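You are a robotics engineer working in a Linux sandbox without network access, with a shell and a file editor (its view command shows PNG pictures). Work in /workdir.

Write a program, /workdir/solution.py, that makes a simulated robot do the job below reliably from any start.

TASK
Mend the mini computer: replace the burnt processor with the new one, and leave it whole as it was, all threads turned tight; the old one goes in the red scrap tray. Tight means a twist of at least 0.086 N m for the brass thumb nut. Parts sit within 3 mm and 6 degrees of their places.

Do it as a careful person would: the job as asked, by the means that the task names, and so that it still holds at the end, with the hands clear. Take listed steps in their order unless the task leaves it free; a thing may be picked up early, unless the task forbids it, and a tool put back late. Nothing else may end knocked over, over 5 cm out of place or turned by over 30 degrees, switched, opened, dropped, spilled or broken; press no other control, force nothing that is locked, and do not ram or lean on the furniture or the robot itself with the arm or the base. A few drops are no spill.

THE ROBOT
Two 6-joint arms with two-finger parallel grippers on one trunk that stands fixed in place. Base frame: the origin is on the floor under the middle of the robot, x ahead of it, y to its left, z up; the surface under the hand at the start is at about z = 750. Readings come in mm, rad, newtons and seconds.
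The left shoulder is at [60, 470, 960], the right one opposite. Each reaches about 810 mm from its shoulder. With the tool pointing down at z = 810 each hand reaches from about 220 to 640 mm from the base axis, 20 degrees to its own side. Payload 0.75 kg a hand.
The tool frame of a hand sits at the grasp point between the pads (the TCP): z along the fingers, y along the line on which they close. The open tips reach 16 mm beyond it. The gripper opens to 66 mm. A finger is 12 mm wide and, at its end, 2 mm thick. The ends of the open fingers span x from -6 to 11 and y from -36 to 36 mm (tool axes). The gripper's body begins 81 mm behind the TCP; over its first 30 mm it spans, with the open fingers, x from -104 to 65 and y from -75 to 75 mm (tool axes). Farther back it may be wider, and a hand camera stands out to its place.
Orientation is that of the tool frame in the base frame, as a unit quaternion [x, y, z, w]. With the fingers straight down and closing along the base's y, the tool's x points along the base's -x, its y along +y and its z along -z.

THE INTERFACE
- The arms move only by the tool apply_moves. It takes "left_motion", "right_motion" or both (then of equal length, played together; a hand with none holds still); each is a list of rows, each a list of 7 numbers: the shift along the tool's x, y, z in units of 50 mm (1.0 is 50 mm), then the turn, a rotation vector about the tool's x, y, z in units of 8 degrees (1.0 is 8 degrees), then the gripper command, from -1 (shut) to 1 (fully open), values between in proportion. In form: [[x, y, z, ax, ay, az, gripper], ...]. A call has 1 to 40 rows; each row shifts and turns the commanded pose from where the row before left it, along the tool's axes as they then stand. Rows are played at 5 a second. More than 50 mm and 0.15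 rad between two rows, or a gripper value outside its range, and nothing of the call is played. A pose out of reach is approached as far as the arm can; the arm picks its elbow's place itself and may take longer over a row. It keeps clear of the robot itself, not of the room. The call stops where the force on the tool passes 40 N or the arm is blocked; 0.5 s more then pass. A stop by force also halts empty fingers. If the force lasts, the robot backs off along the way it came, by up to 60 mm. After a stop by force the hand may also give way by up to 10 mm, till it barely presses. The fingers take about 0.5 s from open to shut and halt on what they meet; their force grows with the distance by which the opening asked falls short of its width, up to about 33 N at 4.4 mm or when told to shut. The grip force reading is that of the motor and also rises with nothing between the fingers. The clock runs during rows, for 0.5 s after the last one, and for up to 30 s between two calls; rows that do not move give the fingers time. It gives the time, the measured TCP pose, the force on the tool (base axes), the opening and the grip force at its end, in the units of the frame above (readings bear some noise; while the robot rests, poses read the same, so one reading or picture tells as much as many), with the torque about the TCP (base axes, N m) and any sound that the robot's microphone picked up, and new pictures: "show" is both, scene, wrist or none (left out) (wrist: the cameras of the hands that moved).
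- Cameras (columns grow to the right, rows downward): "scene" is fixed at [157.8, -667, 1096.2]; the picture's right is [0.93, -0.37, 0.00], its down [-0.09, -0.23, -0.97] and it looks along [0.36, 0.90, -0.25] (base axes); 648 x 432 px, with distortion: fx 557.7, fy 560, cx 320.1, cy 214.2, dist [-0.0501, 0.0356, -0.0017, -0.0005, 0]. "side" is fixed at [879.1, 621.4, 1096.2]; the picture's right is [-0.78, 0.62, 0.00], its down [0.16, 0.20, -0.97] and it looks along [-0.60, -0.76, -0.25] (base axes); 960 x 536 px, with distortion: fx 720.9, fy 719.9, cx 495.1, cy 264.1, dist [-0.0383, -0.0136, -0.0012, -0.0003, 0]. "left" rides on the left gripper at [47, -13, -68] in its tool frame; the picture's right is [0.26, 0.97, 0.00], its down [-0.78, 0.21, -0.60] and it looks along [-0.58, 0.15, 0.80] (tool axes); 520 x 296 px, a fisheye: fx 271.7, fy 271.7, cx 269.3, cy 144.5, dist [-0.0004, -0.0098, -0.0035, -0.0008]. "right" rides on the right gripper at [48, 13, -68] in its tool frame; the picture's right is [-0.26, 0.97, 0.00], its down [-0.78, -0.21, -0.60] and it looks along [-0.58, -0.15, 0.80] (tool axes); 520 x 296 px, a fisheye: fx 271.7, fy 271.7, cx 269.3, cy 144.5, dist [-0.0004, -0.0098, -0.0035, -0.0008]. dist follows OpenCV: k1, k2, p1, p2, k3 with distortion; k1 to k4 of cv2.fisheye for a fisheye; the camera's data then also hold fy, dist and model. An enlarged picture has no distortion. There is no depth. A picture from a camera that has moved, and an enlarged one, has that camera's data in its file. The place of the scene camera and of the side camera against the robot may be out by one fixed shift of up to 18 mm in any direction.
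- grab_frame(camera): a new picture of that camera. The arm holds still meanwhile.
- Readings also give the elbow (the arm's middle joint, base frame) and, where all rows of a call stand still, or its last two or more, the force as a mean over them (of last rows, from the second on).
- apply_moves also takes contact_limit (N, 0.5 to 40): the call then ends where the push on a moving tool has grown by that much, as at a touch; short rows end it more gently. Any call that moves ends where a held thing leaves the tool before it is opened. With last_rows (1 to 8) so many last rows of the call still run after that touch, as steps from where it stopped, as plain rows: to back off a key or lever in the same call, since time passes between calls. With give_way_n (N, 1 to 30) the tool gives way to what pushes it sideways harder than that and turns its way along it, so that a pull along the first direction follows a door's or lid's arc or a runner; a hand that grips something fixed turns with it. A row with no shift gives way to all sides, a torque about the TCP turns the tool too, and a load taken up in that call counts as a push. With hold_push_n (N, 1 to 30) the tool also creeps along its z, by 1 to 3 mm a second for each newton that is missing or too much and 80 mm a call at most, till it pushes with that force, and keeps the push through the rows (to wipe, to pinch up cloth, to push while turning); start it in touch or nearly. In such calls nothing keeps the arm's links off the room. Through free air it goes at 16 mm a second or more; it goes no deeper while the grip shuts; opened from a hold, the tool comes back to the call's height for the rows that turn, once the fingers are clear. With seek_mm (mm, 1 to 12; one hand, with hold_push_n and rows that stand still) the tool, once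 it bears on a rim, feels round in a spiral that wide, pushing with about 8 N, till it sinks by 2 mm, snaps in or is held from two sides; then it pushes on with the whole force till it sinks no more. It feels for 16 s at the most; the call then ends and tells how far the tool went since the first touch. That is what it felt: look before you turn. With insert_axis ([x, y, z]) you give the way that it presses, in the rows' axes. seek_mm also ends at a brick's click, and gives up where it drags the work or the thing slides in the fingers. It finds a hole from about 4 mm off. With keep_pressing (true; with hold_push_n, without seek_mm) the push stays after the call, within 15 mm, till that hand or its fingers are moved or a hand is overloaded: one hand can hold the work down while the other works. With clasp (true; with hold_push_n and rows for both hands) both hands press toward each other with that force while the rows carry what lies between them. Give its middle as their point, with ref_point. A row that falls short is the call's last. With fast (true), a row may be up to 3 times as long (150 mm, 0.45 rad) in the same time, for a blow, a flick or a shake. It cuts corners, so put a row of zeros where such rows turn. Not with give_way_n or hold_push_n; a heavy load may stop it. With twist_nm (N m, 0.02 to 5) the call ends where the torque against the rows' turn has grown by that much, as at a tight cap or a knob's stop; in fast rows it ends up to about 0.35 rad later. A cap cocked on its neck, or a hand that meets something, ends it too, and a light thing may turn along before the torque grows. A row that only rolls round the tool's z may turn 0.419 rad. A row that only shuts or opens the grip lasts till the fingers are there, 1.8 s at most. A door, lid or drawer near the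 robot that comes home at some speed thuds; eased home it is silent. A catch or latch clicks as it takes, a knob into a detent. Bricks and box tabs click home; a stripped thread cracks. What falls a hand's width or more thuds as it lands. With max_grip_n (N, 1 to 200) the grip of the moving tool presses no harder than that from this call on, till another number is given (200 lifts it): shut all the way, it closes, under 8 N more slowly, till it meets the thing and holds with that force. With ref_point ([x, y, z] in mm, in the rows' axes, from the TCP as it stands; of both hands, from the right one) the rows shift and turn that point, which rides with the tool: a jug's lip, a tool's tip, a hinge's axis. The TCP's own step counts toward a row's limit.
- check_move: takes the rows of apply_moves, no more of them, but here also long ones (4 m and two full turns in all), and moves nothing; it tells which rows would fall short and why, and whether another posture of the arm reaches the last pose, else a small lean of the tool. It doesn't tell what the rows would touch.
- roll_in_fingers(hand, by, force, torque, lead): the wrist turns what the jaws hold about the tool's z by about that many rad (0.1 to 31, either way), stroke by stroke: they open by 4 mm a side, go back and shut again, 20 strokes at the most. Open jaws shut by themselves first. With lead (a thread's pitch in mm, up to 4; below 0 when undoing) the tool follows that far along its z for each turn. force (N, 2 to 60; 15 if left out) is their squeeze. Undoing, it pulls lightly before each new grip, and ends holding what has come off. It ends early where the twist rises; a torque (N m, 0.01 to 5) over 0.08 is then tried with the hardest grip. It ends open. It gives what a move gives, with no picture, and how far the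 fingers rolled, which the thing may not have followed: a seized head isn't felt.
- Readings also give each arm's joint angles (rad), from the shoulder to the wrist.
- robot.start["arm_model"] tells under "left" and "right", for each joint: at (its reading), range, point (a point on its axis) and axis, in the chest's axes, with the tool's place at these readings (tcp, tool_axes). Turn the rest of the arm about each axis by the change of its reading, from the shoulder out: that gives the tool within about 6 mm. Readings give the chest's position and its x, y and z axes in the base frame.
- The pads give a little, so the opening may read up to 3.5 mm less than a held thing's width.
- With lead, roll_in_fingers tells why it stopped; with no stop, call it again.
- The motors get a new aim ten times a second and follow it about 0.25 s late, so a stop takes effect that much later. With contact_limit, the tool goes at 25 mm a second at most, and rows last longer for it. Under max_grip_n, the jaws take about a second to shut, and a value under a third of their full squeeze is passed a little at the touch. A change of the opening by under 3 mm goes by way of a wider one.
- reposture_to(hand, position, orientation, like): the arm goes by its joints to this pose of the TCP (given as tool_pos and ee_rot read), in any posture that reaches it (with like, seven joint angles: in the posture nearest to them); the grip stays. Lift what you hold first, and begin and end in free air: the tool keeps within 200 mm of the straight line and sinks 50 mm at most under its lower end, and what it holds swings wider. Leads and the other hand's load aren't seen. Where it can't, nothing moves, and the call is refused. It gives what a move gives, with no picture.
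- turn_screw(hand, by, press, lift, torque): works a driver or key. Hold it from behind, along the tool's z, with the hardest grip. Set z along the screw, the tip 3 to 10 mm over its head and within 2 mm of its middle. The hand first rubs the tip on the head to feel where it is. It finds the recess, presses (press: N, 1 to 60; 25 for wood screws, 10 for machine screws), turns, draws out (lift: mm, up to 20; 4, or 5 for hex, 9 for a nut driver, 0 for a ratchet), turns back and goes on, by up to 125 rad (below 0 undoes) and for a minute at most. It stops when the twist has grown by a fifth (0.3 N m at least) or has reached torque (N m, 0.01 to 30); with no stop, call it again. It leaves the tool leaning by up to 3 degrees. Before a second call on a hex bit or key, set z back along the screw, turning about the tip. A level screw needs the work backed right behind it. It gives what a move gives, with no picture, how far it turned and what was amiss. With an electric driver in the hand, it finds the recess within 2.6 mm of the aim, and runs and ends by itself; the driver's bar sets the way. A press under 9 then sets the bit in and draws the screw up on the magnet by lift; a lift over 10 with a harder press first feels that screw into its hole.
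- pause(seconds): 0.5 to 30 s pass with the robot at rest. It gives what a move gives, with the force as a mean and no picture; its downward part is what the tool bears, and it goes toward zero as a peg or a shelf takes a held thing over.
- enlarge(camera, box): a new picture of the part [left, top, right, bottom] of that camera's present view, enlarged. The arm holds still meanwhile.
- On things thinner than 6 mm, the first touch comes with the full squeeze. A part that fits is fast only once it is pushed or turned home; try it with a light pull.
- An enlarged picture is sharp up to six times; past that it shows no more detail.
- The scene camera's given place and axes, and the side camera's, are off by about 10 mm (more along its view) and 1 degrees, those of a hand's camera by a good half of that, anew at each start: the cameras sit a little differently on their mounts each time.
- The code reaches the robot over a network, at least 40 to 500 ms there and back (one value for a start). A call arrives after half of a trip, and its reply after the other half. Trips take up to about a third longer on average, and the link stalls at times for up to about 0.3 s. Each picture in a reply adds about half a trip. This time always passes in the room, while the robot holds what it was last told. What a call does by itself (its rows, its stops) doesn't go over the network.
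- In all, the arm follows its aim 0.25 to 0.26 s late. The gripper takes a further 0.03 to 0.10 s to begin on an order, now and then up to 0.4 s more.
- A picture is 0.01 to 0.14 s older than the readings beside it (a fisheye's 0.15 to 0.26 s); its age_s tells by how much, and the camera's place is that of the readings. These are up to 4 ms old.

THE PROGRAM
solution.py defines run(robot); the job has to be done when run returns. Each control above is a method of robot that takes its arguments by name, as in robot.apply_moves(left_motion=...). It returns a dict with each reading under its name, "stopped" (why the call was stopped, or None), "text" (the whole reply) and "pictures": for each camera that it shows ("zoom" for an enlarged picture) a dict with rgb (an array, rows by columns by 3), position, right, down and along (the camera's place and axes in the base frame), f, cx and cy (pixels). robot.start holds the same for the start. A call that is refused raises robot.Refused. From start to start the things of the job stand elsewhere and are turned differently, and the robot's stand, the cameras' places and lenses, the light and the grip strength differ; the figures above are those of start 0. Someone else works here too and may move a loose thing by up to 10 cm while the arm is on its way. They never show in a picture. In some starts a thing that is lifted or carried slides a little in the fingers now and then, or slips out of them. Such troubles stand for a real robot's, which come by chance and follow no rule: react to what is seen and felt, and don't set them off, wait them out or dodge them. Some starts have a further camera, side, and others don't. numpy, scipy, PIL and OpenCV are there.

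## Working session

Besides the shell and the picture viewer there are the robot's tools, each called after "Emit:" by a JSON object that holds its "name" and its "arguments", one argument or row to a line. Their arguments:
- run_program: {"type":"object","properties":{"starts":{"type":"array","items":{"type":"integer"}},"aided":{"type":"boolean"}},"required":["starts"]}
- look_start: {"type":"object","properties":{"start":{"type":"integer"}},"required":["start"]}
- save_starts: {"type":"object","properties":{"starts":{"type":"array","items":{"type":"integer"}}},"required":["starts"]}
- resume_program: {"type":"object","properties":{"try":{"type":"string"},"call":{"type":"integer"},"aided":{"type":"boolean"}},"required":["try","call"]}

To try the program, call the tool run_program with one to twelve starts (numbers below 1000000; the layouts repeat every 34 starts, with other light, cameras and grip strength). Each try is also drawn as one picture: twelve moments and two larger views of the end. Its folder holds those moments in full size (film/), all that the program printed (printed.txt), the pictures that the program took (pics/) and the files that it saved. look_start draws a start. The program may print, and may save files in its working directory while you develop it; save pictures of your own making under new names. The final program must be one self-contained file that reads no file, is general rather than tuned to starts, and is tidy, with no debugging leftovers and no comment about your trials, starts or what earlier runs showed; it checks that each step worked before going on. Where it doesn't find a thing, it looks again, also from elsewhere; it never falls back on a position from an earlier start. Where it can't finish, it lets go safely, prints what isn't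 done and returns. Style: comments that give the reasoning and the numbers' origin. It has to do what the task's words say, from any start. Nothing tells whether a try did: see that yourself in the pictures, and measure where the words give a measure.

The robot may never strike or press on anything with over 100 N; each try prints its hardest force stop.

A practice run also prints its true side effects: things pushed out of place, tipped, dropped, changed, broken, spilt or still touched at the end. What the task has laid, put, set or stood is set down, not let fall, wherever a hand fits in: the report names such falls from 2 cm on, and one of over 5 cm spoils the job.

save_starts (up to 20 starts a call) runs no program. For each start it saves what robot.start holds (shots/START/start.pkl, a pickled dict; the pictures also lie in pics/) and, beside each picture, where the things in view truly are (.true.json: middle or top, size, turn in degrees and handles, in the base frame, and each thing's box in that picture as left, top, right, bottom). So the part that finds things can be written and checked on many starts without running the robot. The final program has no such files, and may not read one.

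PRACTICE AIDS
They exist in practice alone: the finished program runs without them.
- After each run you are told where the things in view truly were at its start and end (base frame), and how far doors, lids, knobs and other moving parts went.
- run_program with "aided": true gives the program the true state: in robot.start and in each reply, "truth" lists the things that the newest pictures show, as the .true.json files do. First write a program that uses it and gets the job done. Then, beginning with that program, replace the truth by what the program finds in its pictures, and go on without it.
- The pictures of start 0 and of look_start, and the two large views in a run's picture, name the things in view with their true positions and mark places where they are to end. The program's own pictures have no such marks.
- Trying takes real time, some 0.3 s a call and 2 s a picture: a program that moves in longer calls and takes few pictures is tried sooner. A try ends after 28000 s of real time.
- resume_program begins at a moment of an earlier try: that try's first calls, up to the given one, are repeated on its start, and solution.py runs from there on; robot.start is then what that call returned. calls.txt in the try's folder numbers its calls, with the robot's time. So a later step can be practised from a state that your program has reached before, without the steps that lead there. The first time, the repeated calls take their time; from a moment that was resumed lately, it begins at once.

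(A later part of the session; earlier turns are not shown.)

```bash
cd /workdir; cat src/e_things.py
```

```text
# ----------------------------------------------------------------------------
# The things of the job, and where they are believed to be
# ----------------------------------------------------------------------------

class Thing:
    """A thing lies on its own, or rides on a carrier: the computer or a hand."""

    def __init__(self, name, shape, size, period, alike=None):
        self.name, self.shape, self.size = name, shape, np.array(size, float)
        self.period = period            # its outline is the same when turned by this
        self.alike = alike              # a turn that only a close look tells apart
        self.carrier = self.local = None
        self.doubt = 0.0                # how far from there it may have been moved
        self.home = None                # where it stood at first

    @property
    def known(self):
        return self.local is not None and (not isinstance(self.carrier, Thing) or self.carrier.known)

    @property
    def T(self):
        return self.local if self.carrier is None else self.carrier.T @ self.local

    @property
    def middle(self):
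        return apply(self.T, (0, 0, self.size[2] / 2))

    def put(self, T, carrier=None):
        self.carrier, self.local = carrier, T if carrier is None else inv(carrier.T) @ T
        self.doubt = 0.0

    def box(self):
        """Points on the bottom and the top of the box round it."""
        points = patch(0, 0, *self.size[:2], 15)
        return np.vstack([np.c_[points, np.full(len(points), z)] for z in (0, self.size[2])])


class Part(Thing):
    """A part of the computer. It is gripped across its y.

    seat: its place in the computer.        grip: where the middle of the fingertips goes (x, z).
    catch: the height over the seat at which it first meets its pins or guides.
    play: how far to the side it may then be.       stops: the height down to which it slides.
    """

    def __init__(self, name, shape, size, period, seat, grip, opening, catch, play, stops=0.0):
        super().__init__(name, shape, size, period)
        self.seat, self.grip, self.opening = flat(*seat), grip, opening
        self.catch, self.play, self.stops = catch, play, stops
        self.fast = False       # whether it has been put in and pressed or turned home
        self.span = size[1]     # its width between the fingers
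        self.failed = []        # tool poses from which it couldn't be taken
        # Where its faces can be pinched: x, z and its thickness there.
        self.faces = [(x, size[2] / 2, size[2]) for x in ([0] if self.round else np.array([-0.2, 0.2]) * min(size[0], 100))]

    @property
    def round(self):
        return self.period < 0.5

    @property
    def small(self):
        return self.size[0] < 50

    def fits(self, gap):
        """Whether the fingers' opening tells that they hold it; their pads give by up to 3.5 mm."""
        return max(self.span - 3.6, 0.6) < gap < self.span + 1.2

    def holds(self):
        """All ways to grip it: a frame that the pads close on along its y, the width, depths for the fingertips, a cost."""
        length, width, height = self.size
        band = (height - self.grip[1]) / 2
        offsets = np.array([0] if self.round else [0, -0.2, 0.2, -0.35, 0.35]) * min(length, 100)
        for yaw in np.arange(0, 6.28, self.period):
            for x in offsets:
                yield flat(0, 0, height - band, yaw) @ pose((x, 0, 0)), width, (band, 0.3 * band), abs(x) / 15
        # Standing on edge, it can be pinched by its faces.
        for yaw, (x, z, thickness), side in itertools.product(np.arange(0, 6.28, 7 if self.round else self.period), self.faces, (-1, 1)):
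            frame = flat(0, 0, z, yaw) @ pose((x, max(width / 2 - 9, 0), 0), turn((side * np.pi / 2, 0, 0)))
            yield frame, thickness, (4, 1), 4 + abs(x) / 30

    def other_ways(self, T, count=6):
        """Poses with the same middle as T that are easily taken for it; a nut's axis points in count directions."""
        if self.round:
            turns = [turn((0, 0, 2.4 * k)) @ turn((0, np.arccos(z), 0)) for k, z in enumerate(np.linspace(1, -1, count))]
        else:
            lying = turn((0, 0, np.arctan2(T[1, 0], T[0, 0])))
            turns = [R @ turn(quarter * np.pi / 2) for R in (T[:3, :3], lying) for quarter in np.diag([1, 0, 1])]
        middle = np.array([0, 0, self.size[2] / 2])
        return [pose(apply(T, middle) - R @ middle, R) for R in turns]


class Bench:
    """A map of where the bare wood of the bench has been seen."""

    PITCH = 4.0

    def __init__(self):
        self.height = 750.0         # as the task gives it; the calibration refines it
        self.x, self.y = np.meshgrid(np.arange(160, 720, self.PITCH), np.arange(-400, 800, self.PITCH), indexing="ij")
        self.wood = np.zeros(self.x.shape, np.float32)
        self.edge = (0.0, 0.0)      # its near edge: x at y = 0, and the slope

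    def note(self, view, anew=False):
        """One view of bare wood is proof, unless things may have been moved since (anew)."""
        seen = view.plan(view.picture.tint("wood"), self.x, self.y, self.height)
        seen[np.hypot(self.x - view.camera[0, 3], self.y - view.camera[1, 3]) > 400] = np.nan
        self.wood = np.where(np.isnan(seen), self.wood, seen) if anew else np.fmax(self.wood, seen)

    def under(self, thing, margin):
        local = apply(inv(level(thing.T)), np.stack([self.x, self.y, 0 * self.x], -1))
        return np.all(np.abs(local[..., :2]) < thing.size[:2] / 2 + margin, -1)

    def find_edge(self):
        """A wooden stool may stand before the bench: all that is nearer than its straight edge is ruled out."""
        wood = ndimage.uniform_filter(self.wood, 5) > 0.5
        columns = wood.any(0)
        x, y = self.x[wood.argmax(0), 0][columns], self.y[0, columns]
        slopes = np.linspace(-0.3, 0.3, 61)
        offsets = x - slopes[:, None] * y
        votes = (np.abs(offsets[:, :, None] - offsets[:, None]) < 5).sum(2)
        slope, column = np.unravel_index(votes.argmax(), votes.shape)
        self.edge = (offsets[slope, column], slopes[slope])

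    def from_edge(self, points):
        return points[..., 0] - self.edge[0] - self.edge[1] * points[..., 1]

    def room(self, obstacles):
        """A function that tells how far points are inside the bare bench (below 0: outside). Obstacles: (thing, margin)."""
        free = (ndimage.uniform_filter(self.wood, 3) > 0.5) & (self.from_edge(np.stack([self.x, self.y], -1)) > 0)
        for thing, margin in obstacles:
            free &= ~self.under(thing, margin)
        free = np.pad(free, 1)
        room = (ndimage.distance_transform_edt(free) - ndimage.distance_transform_edt(~free)) * self.PITCH

        def room_at(points):
            cells = np.round((points[..., :2] - (self.x[0, 0], self.y[0, 0])) / self.PITCH).astype(int) + 1
            return room[tuple(np.moveaxis(np.clip(cells, 0, np.array(room.shape) - 1), -1, 0))]

        return room_at


def stacked(layers):
    return np.vstack([np.c_[points, np.full(len(points), z)] for points, z in layers])


# The undersides of the hand's camera and of the gripper's body, in the tool frame.
BODY = stacked([(patch(50, 0, 40, 70, 18), -55), (patch(-20, 0, 170, 150, 22), -81)])


def hand_points(opening):
    """Points on the hand, with the space between the fingers counted in."""
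    return np.vstack([BODY, stacked((patch(TIP_X - 0.085 * back, 0, 10 + 0.56 * back, opening + 4 + 0.9 * back, 25), TIP - back)
                                    for back in (0, 12, 25, 50, 75))])


def finger_points(opening):
    """Points on each finger, close enough together that no post or wall slips between them."""
    return stacked((border(10 + 0.56 * back, 1.9 + 0.34 * back, 3 + back / 10)
                    + (TIP_X - 0.085 * back, side * (opening / 2 + 0.9 + 0.27 * back)), TIP - back)
                   for back in (0, 3, 7, 12, 18, 25, 33, 42, 52, 64) for side in (-1, 1))


class Scene:
    """The arms and the things, and the ways that lead over them."""

    def __init__(self, robot):
        self.robot, self.bench = robot, Bench()
        self.left, self.right = Arm(robot, "left"), Arm(robot, "right")
        self.computer = Thing("the computer", computer(), (*CASE, PIN_TOP), np.pi, np.pi)
        self.tray = Thing("the scrap tray", tray(), TRAY, np.pi, np.pi / 2)
        self.bracket = Part("the fan bracket", bracket(), (162, 57, 14), np.pi, (0, 0, 57), (5, 6), 66, 6, 1.3)
        self.bracket.faces += [(x, 13, 2) for x in (-62, -40, 40, 62)]      # the bare plate beside the fan
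        # A nut is gripped on the wrist's axis, and it rests on its thread until it is turned.
        self.nuts = [Part("a thumb nut", nut(), (17.5, 17.5, 11.6), 10 * DEG, (x, 0, 53), (-TIP_X + 0.5, 4.5), 28, 12.5, 1.0, 4.2)
                     for x in (-STUD_X, STUD_X)]
        # The bar is gripped off its middle, so that the camera sees both of its holes.
        self.bar = Part("the clamp bar", bar(), (108, 11.9, 6), np.pi, (0, 0, 47), (-10, 2), 26, 18.5, 1.1)
        self.sink = Part("the heat sink", sink(), (56, 56.1, 22), np.pi, (0, 0, 25), (0, 9), 66, 7, 1.8)
        self.old, self.new = (Part(f"the {which} processor", chip(which == "burnt"), (37.4, 37.4, 4.4), np.pi / 2, (0, 0, 21), (0, 0), 48, 2.5, 1.0)
                              for which in ("burnt", "new"))
        self.rest = Part("the chip rest", rest(), (60, 60, REST_HEIGHT + 4.4), np.pi / 2, (0, 0, 0), (0, 0), 66, 0, 0)
        for part in (self.bracket, *self.nuts, self.bar, self.sink, self.old):
            part.carrier, part.local = self.computer, part.seat
        self.new.carrier, self.new.local = self.rest, flat(0, 0, REST_HEIGHT)
        self.things = [self.computer, self.bracket, *self.nuts, self.bar, self.sink, self.old, self.new, self.rest, self.tray]

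    def load(self, arm):
        return next((thing for thing in self.things if thing.carrier is arm), None)

    def standing(self, *but):
        return [thing for thing in self.things if thing.known and thing.carrier is None and thing not in but]

    def others(self, *but):
        """All known things but these and what rides on them."""
        return [thing for thing in self.things if thing.known and not any(one and one in (thing, thing.carrier) for one in but)]

    def headroom(self, arm, T, floor, margin=15, gap=12, but=()):
        """How far the tool must rise from T for the hand and its load to pass gap above all within margin of them."""
        load = self.load(arm)
        points = hand_points(load.opening if load else arm.opening)
        if load:
            points = np.vstack([points, apply(load.local, load.box())])
        points = apply(T, points)
        rise = self.bench.height + floor - points[:, 2].min()
        for thing in self.others(load, *but):
            frame = inv(level(thing.T))
            local, own = apply(frame, points), apply(frame @ thing.T, thing.box())
            sizes = [np.r_[2 * np.abs(own[:, :2]).max(0), own[:, 2].max()]]
            # The computer is high only along its middle.
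            for size in ((*CASE, 32), (162, 57, PIN_TOP)) if thing is self.computer else sizes:
                over = np.all(np.abs(local[:, :2]) < np.array(size[:2]) / 2 + margin + thing.doubt, 1)
                if over.any():
                    rise = max(rise, size[2] + gap - local[over, 2].min())
        return rise

    def clearance(self, points, but):
        """For each set of points: how near it comes to the bench or to any thing but one."""
        distances = [thing.shape.distance(apply(inv(thing.T), points)) for thing in self.others(but)]
        return np.min([points[..., 2] - self.bench.height, *distances], 0).min(-1)

    def body_is_free(self, T, room):
        """Whether the hand's body stays off the bench, and comes low only where that is bare. room: see Bench.room."""
        points = apply(T, BODY)
        heights = points[:, 2] - self.bench.height
        return heights.min() > 5 and np.all(room(points[heights < 35]) > -10)

    def travel(self, arm, goal, speed=190):
        """Up, over and down to the goal, swinging round the shoulder. A load is carried low, so that it can't fall far."""
        end = arm.joints_for(goal)
        if end is None:
            raise Trouble(f"the {arm.side} arm can't reach {goal[:3, 3].round()}")
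        start, distance = arm.T, np.linalg.norm(goal[:2, 3] - arm.T[:2, 3])
        count = int(max(distance / 15, np.abs(end - arm.q).max() / 0.1)) + 2
        poses = [arm.chain.forward(q + arm.offsets)[0] for q in np.linspace(arm.q, end, count)]
        for T, share in zip(poses, np.linspace(0, 1, count)):
            T[2, 3] = min(start[2, 3] + share * (goal[2, 3] - start[2, 3]), T[2, 3])
            floor = 22 if self.load(arm) else min(40 + 0.7 * distance * min(share, 1 - share), PIN_TOP + 15)
            T[2, 3] += max(0, self.headroom(arm, T, floor))
        heights = np.array([T[2, 3] for T in poses])
        apart = np.abs(np.arange(count) - np.arange(count)[:, None]) * max(distance / count, 5)
        for T, height in zip(poses, (heights - 0.7 * apart).max(1)):
            T[2, 3] = height
            inward = 8 * unit(arm.chain.shoulder[:2] - T[:2, 3])
            while arm.distance(T[:3, 3]) > 450 and arm.joints_for(raised(T, 3)) is None:
                T[:2, 3] += inward      # higher up the arm doesn't reach as far
        arm.move(*poses, goal, speed=speed)

    def withdraw(self, arm):
        """Up and to its own side, out of the other arm's way."""
        self.travel(arm, pointing_down((340, 0.9 * arm.chain.shoulder[1], self.bench.height + 270)), 260)
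```

```bash
cd /workdir; cat src/f_looking.py
```

```text
# ----------------------------------------------------------------------------
# Looking with a hand's camera
# ----------------------------------------------------------------------------

SURE = 0.56     # share of a shape's edges found: a right fit finds 0.7 or more, a wrong one under 0.45


class Looking(Scene):
    def view(self, arm, point=None, half=148):
        """An enlarged picture round a point, or of all that shows between the fingers."""
        middle = np.array([arm.lens.width, arm.lens.height]) / 2
        pixel = middle if point is None else arm.lens.project(apply(inv(arm.camera), point))
        pixel = np.clip(pixel, half, 2 * middle - half)
        box = [int(x) for x in (*(pixel - half), *(pixel + half))]
        picture = Picture(self.robot.enlarge(camera=arm.side, box=box)["pictures"]["zoom"], arm.cast)
        return View(picture, arm.camera, [(fingers(arm.gap), arm.T, 1.0)])

    def overview(self, arm):
        picture = Picture(self.robot.grab_frame(camera=arm.side)["pictures"][arm.side], arm.cast)
        return View(picture, arm.camera, [(fingers(arm.gap), arm.T, 1.0)])

    def behind(self, view, *but):
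        """The view, with all known things but these as hiding what lies behind them."""
        hiders = [(thing.shape, thing.T, 0.5) for thing in self.others(*but) if not thing.doubt]
        return View(view.picture, view.camera, view.hiders + hiders)

    def whole(self, thing, but=()):
        """A thing's shape together with what rides on it."""
        shape = copy.deepcopy(thing.shape)
        for part in self.things:
            if part.carrier is thing and not part.doubt:
                shape.add(part.shape, part.local, () if part in but else ("plate", "fan", "block", "substrate", "lid"))
        return shape

    def fit(self, view, thing, T, shift, angle, but=()):
        """Fits a thing to a view near T; shift (mm) and angle (degrees) tell how near."""
        fit = locate([self.behind(view, thing)], self.whole(thing, but), T, spread(shift, angle))
        fit.good = fit.score > SURE and fit.count >= 40
        return fit

    def spot(self, view, thing, but=()):
        """Fits a thing near its last pose, and keeps the result if it is good. What it rests on tells how it can lie."""
        if isinstance(thing.carrier, Arm) and abs(thing.local[1, 2]) < 0.7:
            # Flat pads leave a thing free only to slide and to swing between them.
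            up = unit(thing.local[:3, 2] * (1, 0, 1))
            across = np.array([0, np.copysign(1, thing.local[1, 1]), 0])
            held, tip = pose(thing.local[:3, 3] * (1, 0, 1), np.c_[np.cross(across, up), across, up]), pose((0, 0, TIP - 3))
            guesses = [(thing.carrier.T @ held, (2.5, 0.4, 2.5), (0.7, 5, 0.5))]
            guesses += [(thing.carrier.T @ nudge(tip, (0, 0, 0, 0, swing * DEG, 0)) @ inv(tip) @ held, (6, 1, 6), (3, 12, 2))
                        for swing in (0, 25, -25, 50, -50)]
        elif tilt_of(thing.T) > 6 * DEG:
            guesses = [(thing.T, 1.5, 2), (thing.T, 4, 9)]
        elif thing.carrier is self.computer:
            guesses = [(self.computer.T @ level(thing.local), (1, 1, 1.2), (1, 1, 1.5)), (thing.T, 3.5, 6)]
        else:
            guesses = [(level(thing.T), (3, 3, 1.5), (0.6, 0.6, 2)), (thing.T, (7, 7, 4), (3, 3, 6))]
        for guess in guesses:
            fit = self.fit(view, thing, *guess, but)
            if fit.good:
                thing.put(fit.T, thing.carrier)
                return True
        return False

    def see(self, arm, *things):
        """Looks at things close to the hand, and tells whether all of them were where they were expected."""
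        view = self.view(arm)
        if things[0].carrier is self.computer:
            things = (self.computer, *things)
        return all([self.spot(view, thing, things) for thing in things])

    def marked_corner(self, view, part):
        """Which corner of a processor (0 to 3) bears the yellow triangle, or None if that doesn't show clearly."""
        yellow = []
        for quarter in range(4):
            points = apply(part.T @ flat(0, 0, 4.4, quarter * np.pi / 2), np.c_[MARK, np.zeros(len(MARK))])
            pixels = view.picture.project(apply(inv(view.camera), points))
            yellow.append(-np.median(view.picture.sample(pixels[None], view.picture.shades()[1] - view.picture.shades()[2] / 2)))
        second, first = np.sort(yellow)[-2:]
        return int(np.argmax(yellow)) if first - second > 0.15 else None

    def viewpoint(self, arm, point, distance, swing=0.0, pitch=0.0):
        """A tool pose whose camera has the point that far away, just above the fingertips in its picture."""
        way = distance * unit(np.array([10, 0, TIP]) - arm.eye[:3, 3])
        for lean in np.arange(0, 70, 5) * DEG:      # the farther the point, the more the hand leans out
            T = arm.leaning(pointing_down(point, arm.bearing(point) + swing, pitch), lean) @ pose(-arm.eye[:3, 3] - way)
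            T = raised(T, max(0, self.headroom(arm, T, 45, margin=15 + (FULL_OPENING - arm.opening) / 2, gap=20)))
            if arm.distance(T[:3, 3]) > 240 and arm.reaches(T, 15):
                return T
        raise Trouble(f"the {arm.side} hand can't get a view of {np.round(point)}")

    def gaze(self, arm, *aim):
        """Takes the camera to a viewpoint. Empty fingers open wide there, to free its view."""
        self.travel(arm, self.viewpoint(arm, *aim), 260)
        if self.load(arm) is None and arm.opening < FULL_OPENING:
            arm.grip(FULL_OPENING)

    def learn_eye(self, arm):
        """The camera sits differently on its mount each time: the fingers, whose shape is known, tell how."""
        for opening in (50, 40, 58):
            arm.grip(opening)
            x = int(arm.lens.project(apply(inv(arm.eye), (TIP_X, 0, TIP)))[0])
            zoom = self.robot.enlarge(camera=arm.side, box=[x - 150, 10, x + 150, arm.lens.height])
            view = View(Picture(zoom["pictures"]["zoom"]), arm.eye)
            fit = locate([view], fingers(opening), np.eye(4), spread((6, 6, 11), 0.6, arm.eye))
            if fit.score > SURE:
                arm.eye = inv(fit.T) @ arm.eye
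                break
            arm.move(pose((0, 0.1 * arm.chain.shoulder[1], 0)) @ arm.T)     # against another background
        else:
            raise Trouble(f"the {arm.side} camera doesn't show the fingers")
        # The fingers are a colourless grey, so their shade in the first picture is the camera's colour cast.
        pixels = patch(arm.lens.width / 2, arm.lens.height / 2, arm.lens.width - 9, arm.lens.height - 9, 6)
        grey = fingers(FULL_OPENING).hides(arm.eye[:3, 3], apply(arm.eye, 200 * arm.lens.rays(pixels)), -2)
        arm.cast = np.array([np.median(arm.lens.sample(pixels[None, grey], shade)) for shade in arm.lens.shades()[:2]])
        arm.opening = FULL_OPENING

    def calibrate(self, arm, doubt, anchored=False):
        """Finds the joints' zero errors (doubt: their size in degrees) from five views of the level computer.

        With anchored, the computer keeps the place that the other arm has found, so both arms agree on it.
        """
        def on_bench():
            return flat(*self.computer.T[:2, 3], self.bench.height, yaw_of(self.computer.T))

        start, first, sights = arm.offsets, on_bench(), []
        hold = np.array([3, 3, 1, DEG] if anchored else [100, 100, 2, 1])

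        def errors(x):
            misses = [gap_between(arm.chain.forward(q + x[:6])[0], nudge(first, np.r_[x[6:9], 0, 0, x[9]]) @ inv(seen))
                      / np.repeat([1, 0.25 * DEG], 3) for q, seen in sights]       # what one view is good for
            return np.concatenate([(x[:6] - start) / (doubt * DEG), x[6:] / hold, *misses])

        for distance, swing, pitch in ((290, 0, 0), (230, 50, 10), (230, -55, -12), (180, 0, -15), (170, -10, 12), (210, 25, 0), (210, -25, 0)):
            self.gaze(arm, self.computer.middle, distance, swing * DEG, pitch * DEG)
            off = doubt / 1.3 if not sights else 1 if len(sights) == 1 else 0.6
            fit = self.fit(self.view(arm, self.computer.middle), self.computer, self.computer.T, off * np.array([7, 7, 4]), off * np.array([1.3, 1.3, 2]))
            if not fit.good:
                self.find(arm, self.computer)
                first, sights = on_bench(), []
                continue
            sights.append((arm.q, inv(arm.T) @ fit.T))
            x = least_squares(errors, np.r_[arm.offsets, np.zeros(4)], x_scale="jac").x
            arm.offsets = x[:6]
            self.computer.put(nudge(first, np.r_[x[6:9], 0, 0, x[9]]))
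            if len(sights) == 5:
                break
        if len(sights) < 4 or errors(x)[10:].std() > 1.2:
            raise Trouble(f"the {arm.side} hand's views of the computer don't agree")
        self.bench.height = self.computer.T[2, 3]

    def hunt(self, arm, view, thing, centre, reach, doubt=1.0, least=0.45):
        """Seeks a thing in a view by its colours, and makes sure of it by its edges."""
        base = self.bench.height + (REST_HEIGHT / 2 if thing is self.new else 0)
        spots = self.whole(thing).top_spots()
        if thing is not self.new:
            around = border(*thing.size[:2] + 22, 10)
            spots.append(("wood", np.c_[around, np.zeros(len(around))]))
        for T, _ in search(self.behind(view, thing), spots, base, centre, reach, thing.size[0], thing.period, least):
            if thing.known:
                T = T @ flat(0, 0, 0, thing.period * round(wrap(yaw_of(thing.T) - yaw_of(T)) / thing.period))
            middle = apply(T, (0, 0, thing.size[2] / 2))
            half = np.clip(0.9 * arm.lens.f[0] * thing.size[0] / np.linalg.norm(middle - view.camera[:3, 3]), 40, 148)
            close = self.view(arm, middle, half)
            turns = (0, thing.alike) if thing.alike else (0,)
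            fits = [self.fit(close, thing, T @ flat(0, 0, 0, yaw), doubt * np.array([4, 4, 5]), (doubt, doubt, 5)) for yaw in turns]
            fit = max(fits, key=lambda fit: fit.score)
            if fit.good and fit.score > 0.65:
                thing.put(fit.T)
                return True
        return False

    def find(self, arm, thing, doubt=1.0):
        """Looks for a thing on the bench: round its last place, then all over the arm's side."""
        small = thing.size[1] < 58
        places = [(x, np.sign(arm.chain.shoulder[1]) * y) for y in (70, 250, -60, 430) for x in (420, 330, 510)]
        if thing.known:
            places = [thing.T[:2, 3] + step for step in [(0, 0), *polygon(0, 0, 95, 6)]] + places
        for place in places:
            try:
                self.gaze(arm, np.r_[place, self.bench.height], 260 if small else 370, 0, 10 * DEG)
            except Trouble:
                continue
            if self.hunt(arm, self.view(arm) if small else self.overview(arm), thing, place, 170 if small else 280, doubt):
                return
        raise Trouble(f"{thing.name} is nowhere to be seen")

    def survey(self, arm):
        """Finds the chip rest and the tray, and maps the bare bench."""
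        x, y = self.computer.T[:2, 3]
        views = []
        for place in ((x - 90, y - 90), (x - 90, y + 170), (x + 40, y + 120), (460, 450), (330, 480)):
            self.gaze(arm, np.r_[place, self.bench.height], 380, 0, 20 * DEG)
            views.append(self.overview(arm))
            for thing in (self.rest, self.tray):
                if not thing.known:
                    self.hunt(arm, views[-1], thing, place, 260, least=0.78)
        if not self.rest.known:
            self.find(arm, self.rest)
        for view in views:
            self.bench.note(view)
        for thing in self.standing():
            self.bench.wood[self.bench.under(thing, 14)] = 1        # with the strip that it hides or shades
        self.bench.find_edge()

    def steady_views(self, arm, point, distance, angles):
        """Views of a point by (swing, pitch). Where one shows the computer, that tells its pose better than the joints do."""
        views = []
        for swing, pitch in angles:
            with contextlib.suppress(Trouble):
                self.gaze(arm, point, distance, swing * DEG, pitch * DEG)
                view = self.view(arm)
                fit = self.fit(view, self.computer, self.computer.T, (3, 3, 1.5), (0.6, 0.6, 2))
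                shift = self.computer.T @ inv(fit.T) if fit.good and fit.count > 250 else np.eye(4)
                views.append(View(view.picture, shift @ view.camera, [(shape, shift @ T, swell) for shape, T, swell in view.hiders]))
        return views

    def over_case(self, points):
        return np.all(np.abs(apply(inv(self.computer.T), points)[..., :2]) < CASE / 2 + 5, -1)

    def strewn(self, part, place, count=30000):
        """Random turns and middles for a part that has fallen near the place, onto the bench or onto the computer."""
        random = np.random.default_rng(0)
        middles = np.c_[place[:2] + random.uniform(-120, 120, (count, 2)), np.full(count, self.bench.height)]
        most = (np.pi, np.arcsin(min(1, 65 / part.size[0])), np.pi if part.small else np.pi / 2)
        angles = random.uniform(-1, 1, (count, 3)) * most
        angles[:, 1:] *= random.choice([0, 0.5, 1], (count, 1))
        R = Rotation.from_euler("ZYX", angles).as_matrix()
        middles[:, 2] += self.over_case(middles) * random.uniform(14, 65, count) + np.abs(R[:, 2]) @ part.size / 2
        return R, middles

    def candidates(self, views, part, place):
        """Fits of a fallen part near the place, the best first. Its pins or guides may have caught it, too."""
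        twins = [(thing.shape, thing.T, 1.5) for thing in self.others(part) if np.all(thing.size == part.size)]
        clues = [Clues(View(view.picture, view.camera, view.hiders + twins), part.shape, part.size) for view in views]
        starts = breed(clues, *self.strewn(part, place), lambda middles: self.clearance(middles[:, None], part) > 0)
        starts += [T for start in starts[:1] + starts[4:6] for T in part.other_ways(start)]
        starts.append(self.computer.T @ raised(part.seat, part.stops))
        views = [self.behind(view, part).without_known_edges() for view in views]
        fits = [refine(views, part.shape, T, T, spread(3, 8), 2.5) for T in starts]
        return [fit for fit in ranked(fits, clues) if fit.score > 0.42]

    def open_angles(self, arm, part, distance):
        """Three (swing, pitch), well apart and rather slantwise, from which other things hide little of the part."""
        points, choices, picked = apply(part.T, thinned(part.shape.points, 40)), [], []
        for swing, pitch in itertools.product(range(-160, 161, 40), (-8, 20)):
            with contextlib.suppress(Trouble):
                eye = apply(self.viewpoint(arm, part.middle, distance, swing * DEG, pitch * DEG), arm.eye[:3, 3])
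                hidden = [thing.shape.hides(apply(inv(thing.T), eye), apply(inv(thing.T), points)) for thing in self.others(part)]
                choices.append((np.any(hidden, 0).mean() + abs(swing) / 2000 + pitch / 400, unit(eye - part.middle), (swing, pitch)))
        while len(picked) < min(3, len(choices)):
            picked.append(min(choices, key=lambda one: one[0] + sum(10 * max(one[1] @ two[1] - 0.75, 0) ** 2 for two in picked)))
        return sorted((angles for *_, angles in picked), reverse=True)

    def examine(self, arm, part):
        """Looks at what may be the part from three sides, and tries all the ways that it can lie there."""
        distance = 150 + part.size[0] / 2
        views = self.steady_views(arm, part.middle, distance, self.open_angles(arm, part, distance))
        if len(views) < 2:
            return False
        clues = [Clues(view, part.shape, part.size) for view in views]
        views = [self.behind(view, part).without_known_edges() for view in views]
        if part.round:
            fits = [refine(views, part.shape, T, T, spread(3, 12), 2.5) for T in [part.T, *part.other_ways(part.T, 40)]]
        else:
            fits = [locate(views, part.shape, T, spread(4, 6), budget=8000) for T in part.other_ways(part.T)]
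            fits += [locate(views[::-1], part.shape, fit.T, spread(4, 8)) for fit in ranked(fits, clues)[:2]]
        fits = ranked(fits, clues)
        if not fits or fits[0].score < SURE or fits[0].count < 120:
            return False
        part.put(fits[0].T)
        return True

    def seek(self, arm, part):
        """Finds a part that may lie anyhow: round where it was last, then farther and farther from there."""
        last = part.T
        steps = [(0, 0), (0, 0), *polygon(0, 0, 160, 6), *polygon(0, 0, 300, 10)]
        tried = []
        for count, step in enumerate(steps):
            place = np.r_[last[:2, 3] + step, self.bench.height + 20]
            if self.bench.from_edge(place) < 0:
                continue
            part.put(last)
            part.doubt = 60
            angles = ((-160, -10), (-105, -10), (0, 22), (105, -10), (160, -10)) if count == 1 else ((-70, -8), (0, 10), (70, -8))
            views = self.steady_views(arm, place, 250, angles)
            fits = self.candidates(views, part, place) if len(views) > 1 else []
            for fit in fits:
                if sum(k == count for k, _ in tried) == 2:
                    break
                if any(np.linalg.norm(fit.T[:3, 3] - T[:3, 3]) < (20 if k == count else 5 * (count > 1)) for k, T in tried):
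                    continue
                tried.append((count, fit.T))
                part.put(fit.T)
                part.doubt = 25
                if self.examine(arm, part):
                    return self.adopt(part, last)
        part.put(last)
        part.doubt = 60
        raise Lost(f"{part.name} is nowhere to be seen")

    def refind(self, arm, thing):
        """Looks at where a thing should be, and seeks it if it isn't there."""
        for swing in () if thing.doubt else (0, 0.6):
            self.gaze(arm, thing.middle, 150 + thing.size[0] / 2, swing)
            view = self.view(arm)
            if thing.carrier is self.computer:
                self.spot(view, self.computer, [thing])
            if self.spot(view, thing):
                return
        if thing not in (self.computer, self.rest, self.tray):
            return self.seek(arm, thing)
        thing.doubt = 110       # someone may have moved it by 10 cm
        self.find(arm, thing)

    def adopt(self, part, last):
        """Of the poses that look the same, a found part gets the one nearest to its last. The bar is alike on both faces."""
        T = part.T
        if part is self.bar and T[2, 2] < 0:
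            T = T @ pose((0, 0, 5.8), turn((np.pi, 0, 0)))
        T = max((T @ flat(0, 0, 0, yaw) for yaw in np.arange(0, 6.28, part.period)), key=lambda T: T[:3, 0] @ last[:3, 0])
        part.put(T, self.computer if self.over_case(part.middle) else None)
```

```bash
cd /workdir; cat src/g_planning.py
```

```text
# ----------------------------------------------------------------------------
# Choosing places
# ----------------------------------------------------------------------------

REACH = 585.0       # from the shoulder, fingers straight down and high enough to carry a part over the posts
MOST_PITCH = 40 * DEG       # with the fingertips on the bench, the gripper's body then just clears it


def tipped(lean):
    """A tool that stands on its fingertips at the origin, leaning so that they point away from the robot."""
    return pointing_down((0, 0, 0), 0, -lean) @ pose((-TIP_X, 0, -TIP))


def placed(points, x, y, yaw):
    """The points of a thing (n by 2) for each of many poses."""
    c, s = np.cos(yaw)[:, None], np.sin(yaw)[:, None]
    return np.stack([x[:, None] + c * points[:, 0] - s * points[:, 1], y[:, None] + s * points[:, 0] + c * points[:, 1]], -1)


class Planning(Looking):
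    def stud_reach(self, x, y, yaw):
        studs = placed(np.array([(-STUD_X, 0), (STUD_X, 0)]), *np.atleast_1d(x, y, yaw))
        return self.left.distance(studs).max(1)

    def slide_goal(self, cost, but=()):
        """The pose that the computer can be slid to in a straight line, at the least cost(x, y, yaw) and well clear of all."""
        room = self.bench.room([(thing, 14 if thing is self.rest else 0) for thing in self.standing(self.computer, *but)])
        start = np.array(place_of(self.computer.T))
        shifts = np.arange(-240, 241, 6.0)
        steps = np.stack(np.meshgrid(shifts, shifts, np.arange(-90, 91, 6) * DEG), -1).reshape(-1, 3)
        costs = cost(*(start + steps).T)
        cheap = np.argsort(costs)[:20000]
        steps, costs, outline = steps[cheap], costs[cheap], border(*CASE, 17)
        clearance = np.array([room(placed(outline, *(start + share * steps).T)).min(1) for share in np.linspace(0, 1, 8)])
        best = np.argmin(costs + 0.6 * (np.maximum(14 - clearance, 0) ** 2).sum(0))
        if clearance[:, best].min() < min(0, clearance[0, best] - 4):
            return self.computer.T
        x, y, yaw = start + steps[best]
        return flat(x, y, self.bench.height, yaw)

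    def work_place(self, but=(), tool=None):
        """Nuts can be turned only with the fingers straight down; turning drags the computer by up to 15 mm.

        A tool pose that goes with the computer is to come within reach too. The wrist is 200 mm behind the TCP.
        """
        x0, y0, yaw0 = place_of(self.computer.T)
        points = np.array([(-STUD_X, 0), (STUD_X, 0)])
        if tool is not None:
            points = np.vstack([points, (inv(self.computer.T) @ backed(tool, 260))[:2, 3]])
        return self.slide_goal(lambda x, y, yaw: np.hypot(x - x0, y - y0) + 70 * np.abs(yaw - yaw0)
                               + 4 * np.maximum(self.left.distance(placed(points, x, y, yaw)).max(1) - (REACH - 30), 0), but)

    def footing(self, part):
        """The level frame, in the tool's, on which the held part will stand: as upright as the hand's body lets it be."""
        box, up = apply(part.local, part.box()), part.local[:3, 2]
        axis, askew = unit(np.cross((0, 0, -1), up)), np.arccos(np.clip(-up[2], -1, 1))
        for lean in np.minimum(askew, np.arange(66, -1, -3) * DEG):
            R = turn((lean - askew) * axis) @ part.local[:3, :3]
            if (BODY @ R)[:, 2].min() > (box @ R)[:, 2].min() + 7:
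                break
        return pose(R @ (*(box @ R)[:, :2].mean(0), (box @ R)[:, 2].min()), R)

    def bare_places(self, arm, part, twists, cost):
        """Level poses for the held part with bare bench round it and the fingers, the cheapest by cost(places) first."""
        room = self.bench.room([(thing, 18 if thing is self.computer else 8) for thing in self.standing(part)])
        places = patch(456, 228, 352, 1056, 8)
        costs = cost(places) + np.maximum(80 - self.bench.from_edge(places), 0)     # near the edge, what falls may be lost
        fine = np.isfinite(costs) & (room(places) > 0)
        (x, y), costs = np.repeat(places[fine], len(twists), 0).T, np.repeat(costs[fine], len(twists))
        twist = np.tile(twists, fine.sum())
        yaw = np.arctan2(y - arm.chain.shoulder[1], x - arm.chain.shoulder[0]) + twist - heading(inv(self.footing(part)))
        clearance = room(placed(patch(0, 0, max(part.size[0], 26), part.opening + 10, 14), x, y, yaw)).min(1)
        for k in np.argsort(costs + 25 * np.abs(twist) - 3 * np.minimum(clearance, 22)):
            if clearance[k] >= 6:
                yield flat(x[k], y[k], self.bench.height, yaw[k])

    def holding(self, arm, part, place, spare=0):
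        """The tool pose that sets the held part on the place.

        Beyond REACH the burnt processor may be tipped onto its near edge: at 25 degrees its middle is 8 mm up.
        """
        upright = place @ inv(self.footing(part))
        for lean in np.arange(0, 26 if part is self.old else 1, 5) * DEG:
            T = arm.leaning(upright, lean)
            box = apply(T @ part.local, part.box())
            T[:3, 3] += place[:3, 3] - (*box[:, :2].mean(0), box[:, 2].min())
            if arm.reaches(T, 45, spare) and arm.reaches(backed(T, 35), 0, spare):
                return T
        raise Trouble(f"the {arm.side} arm can't reach the place for {part.name}")

    def first_fit(self, arm, part, places):
        room = self.bench.room([])
        for place, _ in zip(places, range(3000)):
            with contextlib.suppress(Trouble):
                T = self.holding(arm, part, place, 8)
                if self.body_is_free(T, room) and self.headroom(arm, T, -99, margin=5, gap=4) <= 0:
                    return place
        raise Trouble(f"there is no room to set {part.name} down")

    def parking(self, arm, part, goal=None):
        """A place near the computer, but off its way to the goal, and off the ways back to where things stood."""
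        ways = [(self.computer, self.computer.home if goal is None else goal, 120)]
        if part is not self.rest:
            ways.append((self.rest, self.rest.home, 45))

        def cost(places):
            apart = [np.linalg.norm(places[:, None] - np.linspace(thing.T[:2, 3], end[:2, 3], 5), axis=-1).min(1) - size
                     for thing, end, size in ways]
            reach = arm.distance(places)
            fine = (reach > 280) & (reach < REACH - 25) & (np.min(apart, 0) > part.size[0] / 2)
            return np.where(fine, apart[0] + 0.3 * reach, np.inf)

        return self.first_fit(arm, part, self.bare_places(arm, part, np.arange(-80, 81, 20) * DEG, cost))

    def homing(self, arm, part):
        """The bare place next to where the part stood, turned as it was."""
        twist = arm.twist(level(part.home) @ inv(self.footing(part)))
        places = self.bare_places(arm, part, [twist], lambda places: 5 * np.linalg.norm(places - part.home[:2, 3], axis=1))
        return self.first_fit(arm, part, places)

    def hand_over(self, arm, part):
        """A place that both arms reach with as little lean as can be."""
        def cost(places):
            reach = np.maximum(self.left.distance(places), self.right.distance(places))
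            return np.where(reach < REACH + 90, 2 * np.maximum(reach, REACH - 20), np.inf)

        return self.first_fit(arm, part, self.bare_places(arm, part, np.arange(-30, 31, 15) * DEG, cost))

    def grip_among(self, arm, thing, grips, places, lift=30, spare=0):
        """Of the grips (lists for ever more lean), the one with the least twist that has reach and room at all places."""
        def works(grip):
            return (all(arm.reaches(T @ grip, lift, spare) for T in places)
                    and self.headroom(arm, thing.T @ grip, -99, 1, 1, but=(thing, thing.carrier, self.rest)) <= 0)

        for choice in grips:
            good = list(filter(works, choice))
            if good:
                return min(good, key=lambda grip: max(abs(arm.twist(T @ grip)) for T in places))
        return None

    def any_grip(self, arm, part):
        """For a part that lies anyhow: the grip, opening and span that best avoid all else and let it be set upright."""
        choices = []
        for frame, span, depths, cost in part.holds():
            frame = part.T @ frame
            across = frame[:3, 1]
            if abs(across[2]) > 0.8 or span < part.size[1] and frame[2, 3] < part.middle[2] - 3:
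                continue
            down = unit(across * across[2] - (0, 0, 1))
            for pitch, depth in itertools.product(np.linspace(-1, 1, 7) * MOST_PITCH, depths):
                R = np.c_[np.cross(across, down), across, down] @ turn((0, pitch, 0))
                # Pitched, a fingertip reaches down with one of its corners, 4 mm off its middle.
                T = pose(frame[:3, 3] + depth * down, R) @ pose((4 * pitch / MOST_PITCH - TIP_X, 0, -TIP))
                askew = np.arccos(np.clip(-R[:, 2] @ part.T[:3, 2], -1, 1))
                more = 12 * max(askew - MOST_PITCH, 0) + 2 * askew + abs(pitch) + 2 * abs(across[2]) + 0.3 * abs(arm.twist(T))
                if askew > np.pi / 2:       # held by its upper end, it leaves the hand more room to turn it over
                    more += 0.4 * R[:, 2] @ (frame[:3, 3] - part.middle)
                more += 6 * sum(np.trace(R.T @ other[:3, :3]) > 2.85 for other in part.failed)
                choices += [(cost + more - depth / 4 - spare / 8, T, min(span + spare, FULL_OPENING), span) for spare in (10, 5)]
        costs, tools, openings, spans = (np.array(column) for column in zip(*choices))
        for opening in set(openings):
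            # The fingertips may just touch what lies under them.
            points = np.array([apply(backed(T, 2), finger_points(opening)) for T in tools[openings == opening]])
            clearance = self.clearance(points, part)
            costs[openings == opening] += np.where(clearance > -2, 2 * np.maximum(2 - clearance, 0) ** 2, np.inf)
        if part.small:      # it is drawn out along the fingers, and mustn't hook under anything
            outline = apply(part.T, thinned(part.shape.points, 50))
            for k in np.flatnonzero(np.isfinite(costs)):
                way = outline - np.arange(8, 46, 5)[:, None, None] * tools[k, :3, 2]
                costs[k] += 6 * min(self.clearance(way, part).min() + 0.5, 0) ** 2
        room, free = self.bench.room([]), []
        for k in np.argsort(costs)[:np.isfinite(costs).sum()]:
            T = tools[k]
            way = np.vstack([apply(raised(backed(T, 50), height), finger_points(openings[k])) for height in (0, 12, 24)])
            if self.body_is_free(T, room) and self.clearance(apply(T, BODY), part) > 5 and self.clearance(way, part) > 1:
                if arm.reaches(T, 40, 10) and arm.reaches(backed(T, 55), 10, 10):
                    return inv(part.T) @ T, openings[k], spans[k]
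                free.append(T)
        if free:
            raise TooFar(f"the {arm.side} hand doesn't reach {part.name}", min(free[:30], key=lambda T: T[2, 2]))
        raise Trouble(f"the {arm.side} hand can't get at {part.name}")
```

```bash
cd /workdir; cat src/h_handling.py
```

```text
# ----------------------------------------------------------------------------
# Taking, putting, sliding and screwing
# ----------------------------------------------------------------------------

STROKE = 2.7        # the wrist rolls to 3.05 rad either way
WALL = 3.2
TWIST = 0.13        # N m: half as much again as is asked for, and half of what makes the fingers slip


class Handling(Planning):
    def seat_of(self, part, height=0.0):
        return self.computer.T @ raised(part.seat, height)

    def misfit(self, part):
        """How far the part lies beside its seat (at its worst corner), how high above it, and how tilted."""
        T = inv(self.seat_of(part)) @ part.T
        corners = np.zeros((1, 3)) if part.round else np.c_[rectangle(0, 0, *part.size[:2] * 0.85), np.zeros(4)]
        return np.linalg.norm((apply(T, corners) - corners)[:, :2], axis=1).max(), T[2, 3], tilt_of(T)

    def sits(self, part):
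        """Whether a part is in its seat; a nut counts from where it rests on its thread."""
        if part.carrier is not self.computer:
            return False
        beside, height, tilt = self.misfit(part)
        return beside < 2.4 and height < part.stops + (2.5 if part.round else 1.6) and tilt < (10 if part.round else 4) * DEG

    def stands(self, part):
        """Whether a part is upright on the bench, or on the chip rest."""
        upright = tilt_of(part.T) < (10 if part.round else 5) * DEG
        return upright and (part.carrier is self.rest or part.carrier is None and part.T[2, 3] < self.bench.height + 14)

    def check(self, arm, *things):
        if not self.see(arm, *things):
            raise Trouble(f"{things[-1].name} isn't seen where it should be")

    def approach(self, arm, thing, grip, clear, beside, far=22):
        """Brings the open fingers to just before the grip (a tool pose in the thing's frame); from clear back they touch nothing."""
        self.travel(arm, backed(thing.T @ grip, clear + far))
        self.check(arm, thing)
        for _ in range(3):
            arm.settle(backed(thing.T @ grip, clear + 4), beside, 3)
            self.check(arm, thing)
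            if np.hypot(*gap_between(thing.T @ grip, arm.T)[:2]) < beside + 0.3:
                break

    def usual_grip(self, arm, part):
        """Across a part's y, from the side that suits the wrist both here and at the seat. None where that won't do."""
        if not (self.sits(part) or self.stands(part)):
            return None
        # In the socket the fingertips have to land on its ledge, which ends 2.8 mm beyond the processor.
        arm.opening = 42 if part in (self.old, self.new) and self.sits(part) else part.opening
        scrap = part is self.old and part.carrier is None
        grips = [[flat(0, 0, 0, yaw) @ pose((part.grip[0], 0, part.grip[1] + 4 * np.sin(lean))) @ tipped(lean)
                  for yaw in np.arange(0, 6.28, part.period if part.round or scrap else np.pi)]
                 for lean in np.arange(0, 21 if scrap else 1, 5) * DEG]
        places = [part.T] if part.round or part in (self.old, self.rest) else [part.T, self.seat_of(part)]
        return self.grip_among(arm, part, grips, places)

    def take(self, arm, part):
        """Grips a part, however it lies, and lifts it clear of its pins or guides."""
        thin, inside = part in (self.old, self.new), part.carrier is self.computer
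        grip = self.usual_grip(arm, part)
        usual, part.span = grip is not None, part.size[1]
        if not usual:
            try:
                grip, arm.opening, part.span = self.any_grip(arm, part)
            except TooFar as far:
                if inside and arm is self.left:
                    self.slide(self.work_place(tool=far.tool))
                raise
            part.failed.append(part.T @ grip)       # until it has worked
        clear, far = (part.size[2] - part.grip[1], 22) if usual else (14, 36)
        self.approach(arm, part, grip, clear, 1.2 if arm.opening < part.span + 6 else 1.6, far)
        goal = part.T @ grip
        if usual and part.grip[1] == 0 and (inside or part.T[2, 3] < self.bench.height + REST_HEIGHT / 2):
            arm.bear_down(goal)         # it is only 4 mm thick: the fingertips go right down to what it lies on
        else:
            arm.settle(raised(goal, -0.3), 2, 1.1 if thin or not usual else 1.8, touching=True)
        if gap_between(arm.T, goal)[2] > 2.6:
            raise Trouble(f"the fingers didn't get down beside {part.name}")
        arm.grip(0)
        if not part.fits(arm.gap):
            part.doubt = 25 * (not usual)       # what was seen may not have been the part
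            raise Trouble(f"the fingers didn't close on {part.name}")
        part.put(part.T, arm)
        part.fast = False
        if inside and not usual and part.small:
            arm.move(backed(arm.T, 45), speed=30, touching=True)        # something may overhang it
        else:
            arm.move(raised(arm.T, part.catch + 7 if inside else 12), speed=25, touching=True)
        self.check(arm, part)
        part.failed.clear()

    def let_go(self, arm, part, carrier):
        part.put(part.T, carrier)
        arm.grip(min(part.opening, part.span + 14))
        part.span = part.size[1]
        arm.move(backed(arm.T, part.size[2] - part.grip[1] + 15), speed=50)
        if not self.see(arm, part):
            self.refind(arm, part)

    def set_down(self, arm, part, choose):
        """Sets the held part down at choose(arm, part), asked again once the place has been seen from close by."""
        place = choose(arm, part)
        for _ in range(4):
            self.travel(arm, raised(self.holding(arm, part, place), 26))
            view = self.view(arm)
            seen = self.spot(view, part)
            if seen:
                self.bench.note(self.behind(view), anew=True)
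            with contextlib.suppress(Trouble):      # it may have swung in the fingers, and the place be out of reach now
                if self.bench.room([])(apply(self.holding(arm, part, place) @ part.local, part.box())).min() > 0:
                    break
            place = choose(arm, part)
        self.lower(arm, part, place, seen)

    def lower(self, arm, part, place, seen=True):
        """A part that isn't seen in the fingers has swung in them: it is lowered until it bears, however high that is."""
        goal = self.holding(arm, part, place)
        for height in (0,) if seen else (18, 9, 0):
            arm.move(raised(goal, height + 5), speed=60, touching=not seen)
            above = arm.bear_down(raised(goal, height))
            if above > (-2 if height else -99):
                break
        if above > (6 if seen else 12):
            self.bench.wood[self.bench.under(part, 10)] = 0
            raise Trouble(f"something is in the way of {part.name}")
        if tilt_of(part.T) < 40 * DEG:
            part.put(flat(*part.T[:2, 3], min(part.T[2, 3], place[2, 3] + 1), yaw_of(part.T)), arm)
        self.let_go(arm, part, None)

    def park(self, arm, part):
        """Stands a part on the bench. A nut that lies upside down is turned in two goes."""
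        for _ in range(4):
            if part.carrier is not arm:
                self.take(arm, part)
            self.set_down(arm, part, self.parking)
            if self.stands(part):
                return
        raise Trouble(f"{part.name} doesn't stay upright")

    def insert(self, arm, part):
        """Lines the held part up over its seat by eye, and lowers it. It goes on only if it is seen to have entered."""
        def tool(height):
            if part.local[2, 2] > -np.cos(12 * DEG):
                raise Trouble(f"{part.name} hangs askew in the fingers")
            if not part.round:
                return self.seat_of(part, height) @ inv(part.local)
            T = self.seat_of(part, height)
            return T @ flat(0, 0, 0, -arm.twist(T @ inv(part.local))) @ inv(part.local)

        self.travel(arm, tool(part.catch + 14))
        self.check(arm, self.computer, part)
        clicks = arm.clicks
        for _ in range(12):
            arm.settle(tool(part.catch + 4), 0.8 * part.play, 2)
            self.check(arm, self.computer, part)
            if self.misfit(part)[0] > part.play:
                continue
            arm.move(tool(part.catch - 4), speed=20, touching=True)
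            self.check(arm, self.computer, part)
            beside, height, _ = self.misfit(part)
            if beside < part.play + 0.5 and height < max(part.catch - 1.2, 1.5):
                break
            arm.move(raised(arm.T, 8), speed=30)
        else:
            raise Trouble(f"{part.name} doesn't go onto its seat")
        # The bracket is fast only once it has been pressed home, which is heard.
        for depth in (3, 6, 10, 14, None):
            if self.misfit(part)[1] < part.stops + 1.3 and (part is not self.bracket or arm.clicks > clicks):
                part.fast = not part.round
                return
            if depth is None:
                raise Trouble(f"{part.name} doesn't go all the way down")
            arm.move(tool(part.stops - depth), speed=20, touching=True)
            self.check(arm, self.computer, part)

    def wall_grip(self, arm, goal):
        """A grip on a long wall of the case, between the sockets and a corner, and how far toward the goal it serves."""
        def free(grip):
            hand = apply(start @ grip, np.vstack([finger_points(arm.opening), BODY]))
            return all(part.shape.distance(apply(inv(part.T), hand)).min() > 3 for part in strays)

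        start = level(self.computer.T)
        strays = [part for part in self.things if part.carrier is self.computer and not self.sits(part)]
        sites = [flat(a * 63, b * (CASE[1] - WALL) / 2, BOARD) for a, b in CORNERS]
        grips = [list(filter(free, (site @ flat(0, 0, 4 * np.sin(lean), yaw) @ tipped(lean) for site in sites for yaw in (0, np.pi))))
                 for lean in np.arange(0, 31, 5) * DEG]
        for share in (1, 0.7, 0.4):
            way = [between(start, goal, part) for part in np.linspace(0, share, 4)]
            near = [[grip for grip in choice if max(abs(arm.twist(T @ grip)) for T in way) < 2.2] for choice in grips]
            grip = self.grip_among(arm, self.computer, near, way, 75, 8)
            if grip is not None:
                return grip, way[-1]
        raise Trouble("the computer is out of reach")

    def slide(self, goal):
        """Draws the computer over the bench by its wall."""
        arm, computer = self.left, self.computer
        arm.opening = 14
        grip, goal = self.wall_grip(arm, goal)
        self.approach(arm, computer, grip, RIM - BOARD, 1.8)
        if arm.bear_down(computer.T @ grip) > 3:
            raise Trouble("the fingers didn't get down beside the case's wall")
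        arm.grip(0)
        if not 0.8 < arm.gap < WALL + 1:
            raise Trouble("the fingers didn't close on the case's wall")
        start, held, sink = level(computer.T), inv(arm.T) @ computer.T, 1.5
        goal[:2, 3] += 4 * unit(goal[:2, 3] - start[:2, 3])     # its drag holds the arm back by about this
        count = 1 + int(np.linalg.norm(gap_between(start, goal) / np.repeat([30, 12 * DEG], 3)))
        try:
            # The arm's sag changes on the way, and would lift the fingers off the wall: each leg makes up for the last.
            for share in np.arange(1, count + 1) / count:
                T = between(start, goal, share) @ inv(held)
                arm.move(raised(T, -sink), speed=45, touching=True)
                sink = np.clip(sink + arm.T[2, 3] - T[2, 3] - 0.5, -3, 9)
        finally:
            computer.put(flat(*(arm.T @ held)[:2, 3], self.bench.height, yaw_of(arm.T @ held)))
        arm.grip(14)
        arm.move(raised(arm.T, 43), speed=60)
        self.check(arm, computer)

    def grip_nut(self, arm, nut, roll):
        """With the fingers open round a nut: rolls to the start of a stroke, centres the wrist's axis on it, and grips."""
        arm.insist(arm.roll(roll))
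        self.check(arm, nut)
        goal = self.computer.T @ pointing_down(nut.local[:3, 3] + (0, 0, nut.grip[1] + TIP), heading(inv(self.computer.T) @ arm.T))
        off = arm.T[:3, 3] - goal[:3, 3]
        if np.hypot(*off[:2]) > 1.0 or abs(off[2]) > 1.6:
            arm.settle(goal, 1.0, 1.6, tries=4)
        arm.grip(0)
        if not nut.fits(arm.gap):
            raise Trouble("the fingers didn't close on the thumb nut")

    def around_nut(self, arm, nut):
        grip = self.usual_grip(arm, nut)
        if grip is None:
            raise Trouble("the thumb nut is out of reach")
        nut.span = nut.size[1]
        self.approach(arm, nut, grip, nut.size[2] - nut.grip[1], 1.6)
        arm.settle(nut.T @ grip, 2, 1.6, touching=True)

    def comes_off(self, arm, nut):
        """Tries the gripped nut with a short lift. If the thread still holds it, the hand goes down again."""
        low = arm.T
        nut.put(nut.T, arm)
        try:
            arm.move(raised(low, 6), speed=20, touching=True)
            if self.see(arm, self.computer, nut) and self.misfit(nut)[1] > nut.stops + 2:
                return True
            arm.move(low, speed=20, touching=True)
        except Trouble:
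            pass
        nut.put(self.seat_of(nut, nut.stops), self.computer)
        return False

    def unscrew(self, arm, nut):
        """Turns a nut off its stud, and ends holding it. A stroke raises it by 0.6 mm."""
        self.around_nut(arm, nut)
        for _ in range(14):
            self.grip_nut(arm, nut, STROKE)
            nut.fast = False
            nearly_free = self.misfit(nut)[1] > nut.stops - 0.5
            arm.insist(arm.roll(-STROKE))
            if nearly_free and self.comes_off(arm, nut):
                return arm.move(raised(arm.T, nut.catch), speed=25, touching=True)
            arm.grip(nut.opening)
        raise Trouble("the thumb nut doesn't come off")

    def screw_down(self, arm, nut, stops):
        """With the fingers open round a nut on its stud: turns it until the twist has ended so many strokes in a row."""
        count = strokes_low = 0
        for _ in range(18):
            self.grip_nut(arm, nut, -STROKE)
            low = self.misfit(nut)[1] < 2.6
            strokes_low += low
            # Six strokes are more than the last 2.6 mm take: by then it is a weak grip that slips before the twist is there.
            stopped = arm.roll(STROKE, twist_nm=TWIST if strokes_low <= 6 else 0.1)
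            arm.grip(nut.opening)
            felt = low and "torque" in (stopped or "")
            count = count + 1 if felt and arm.rolled < 1.5 - STROKE else int(felt)
            if count == stops:
                return
        raise Trouble("the thumb nut doesn't get tight")

    def ease_off(self, arm, nut):
        """The bar rocks on the heat sink, so a nut that is alone on it goes 4 rad too deep: this turns it back by that."""
        self.grip_nut(arm, nut, STROKE)
        arm.roll(STROKE - 4)
        arm.grip(nut.opening)

    def leave_nut(self, arm, nut):
        arm.move(raised(arm.T, 22), speed=50)
        self.check(arm, nut)
```

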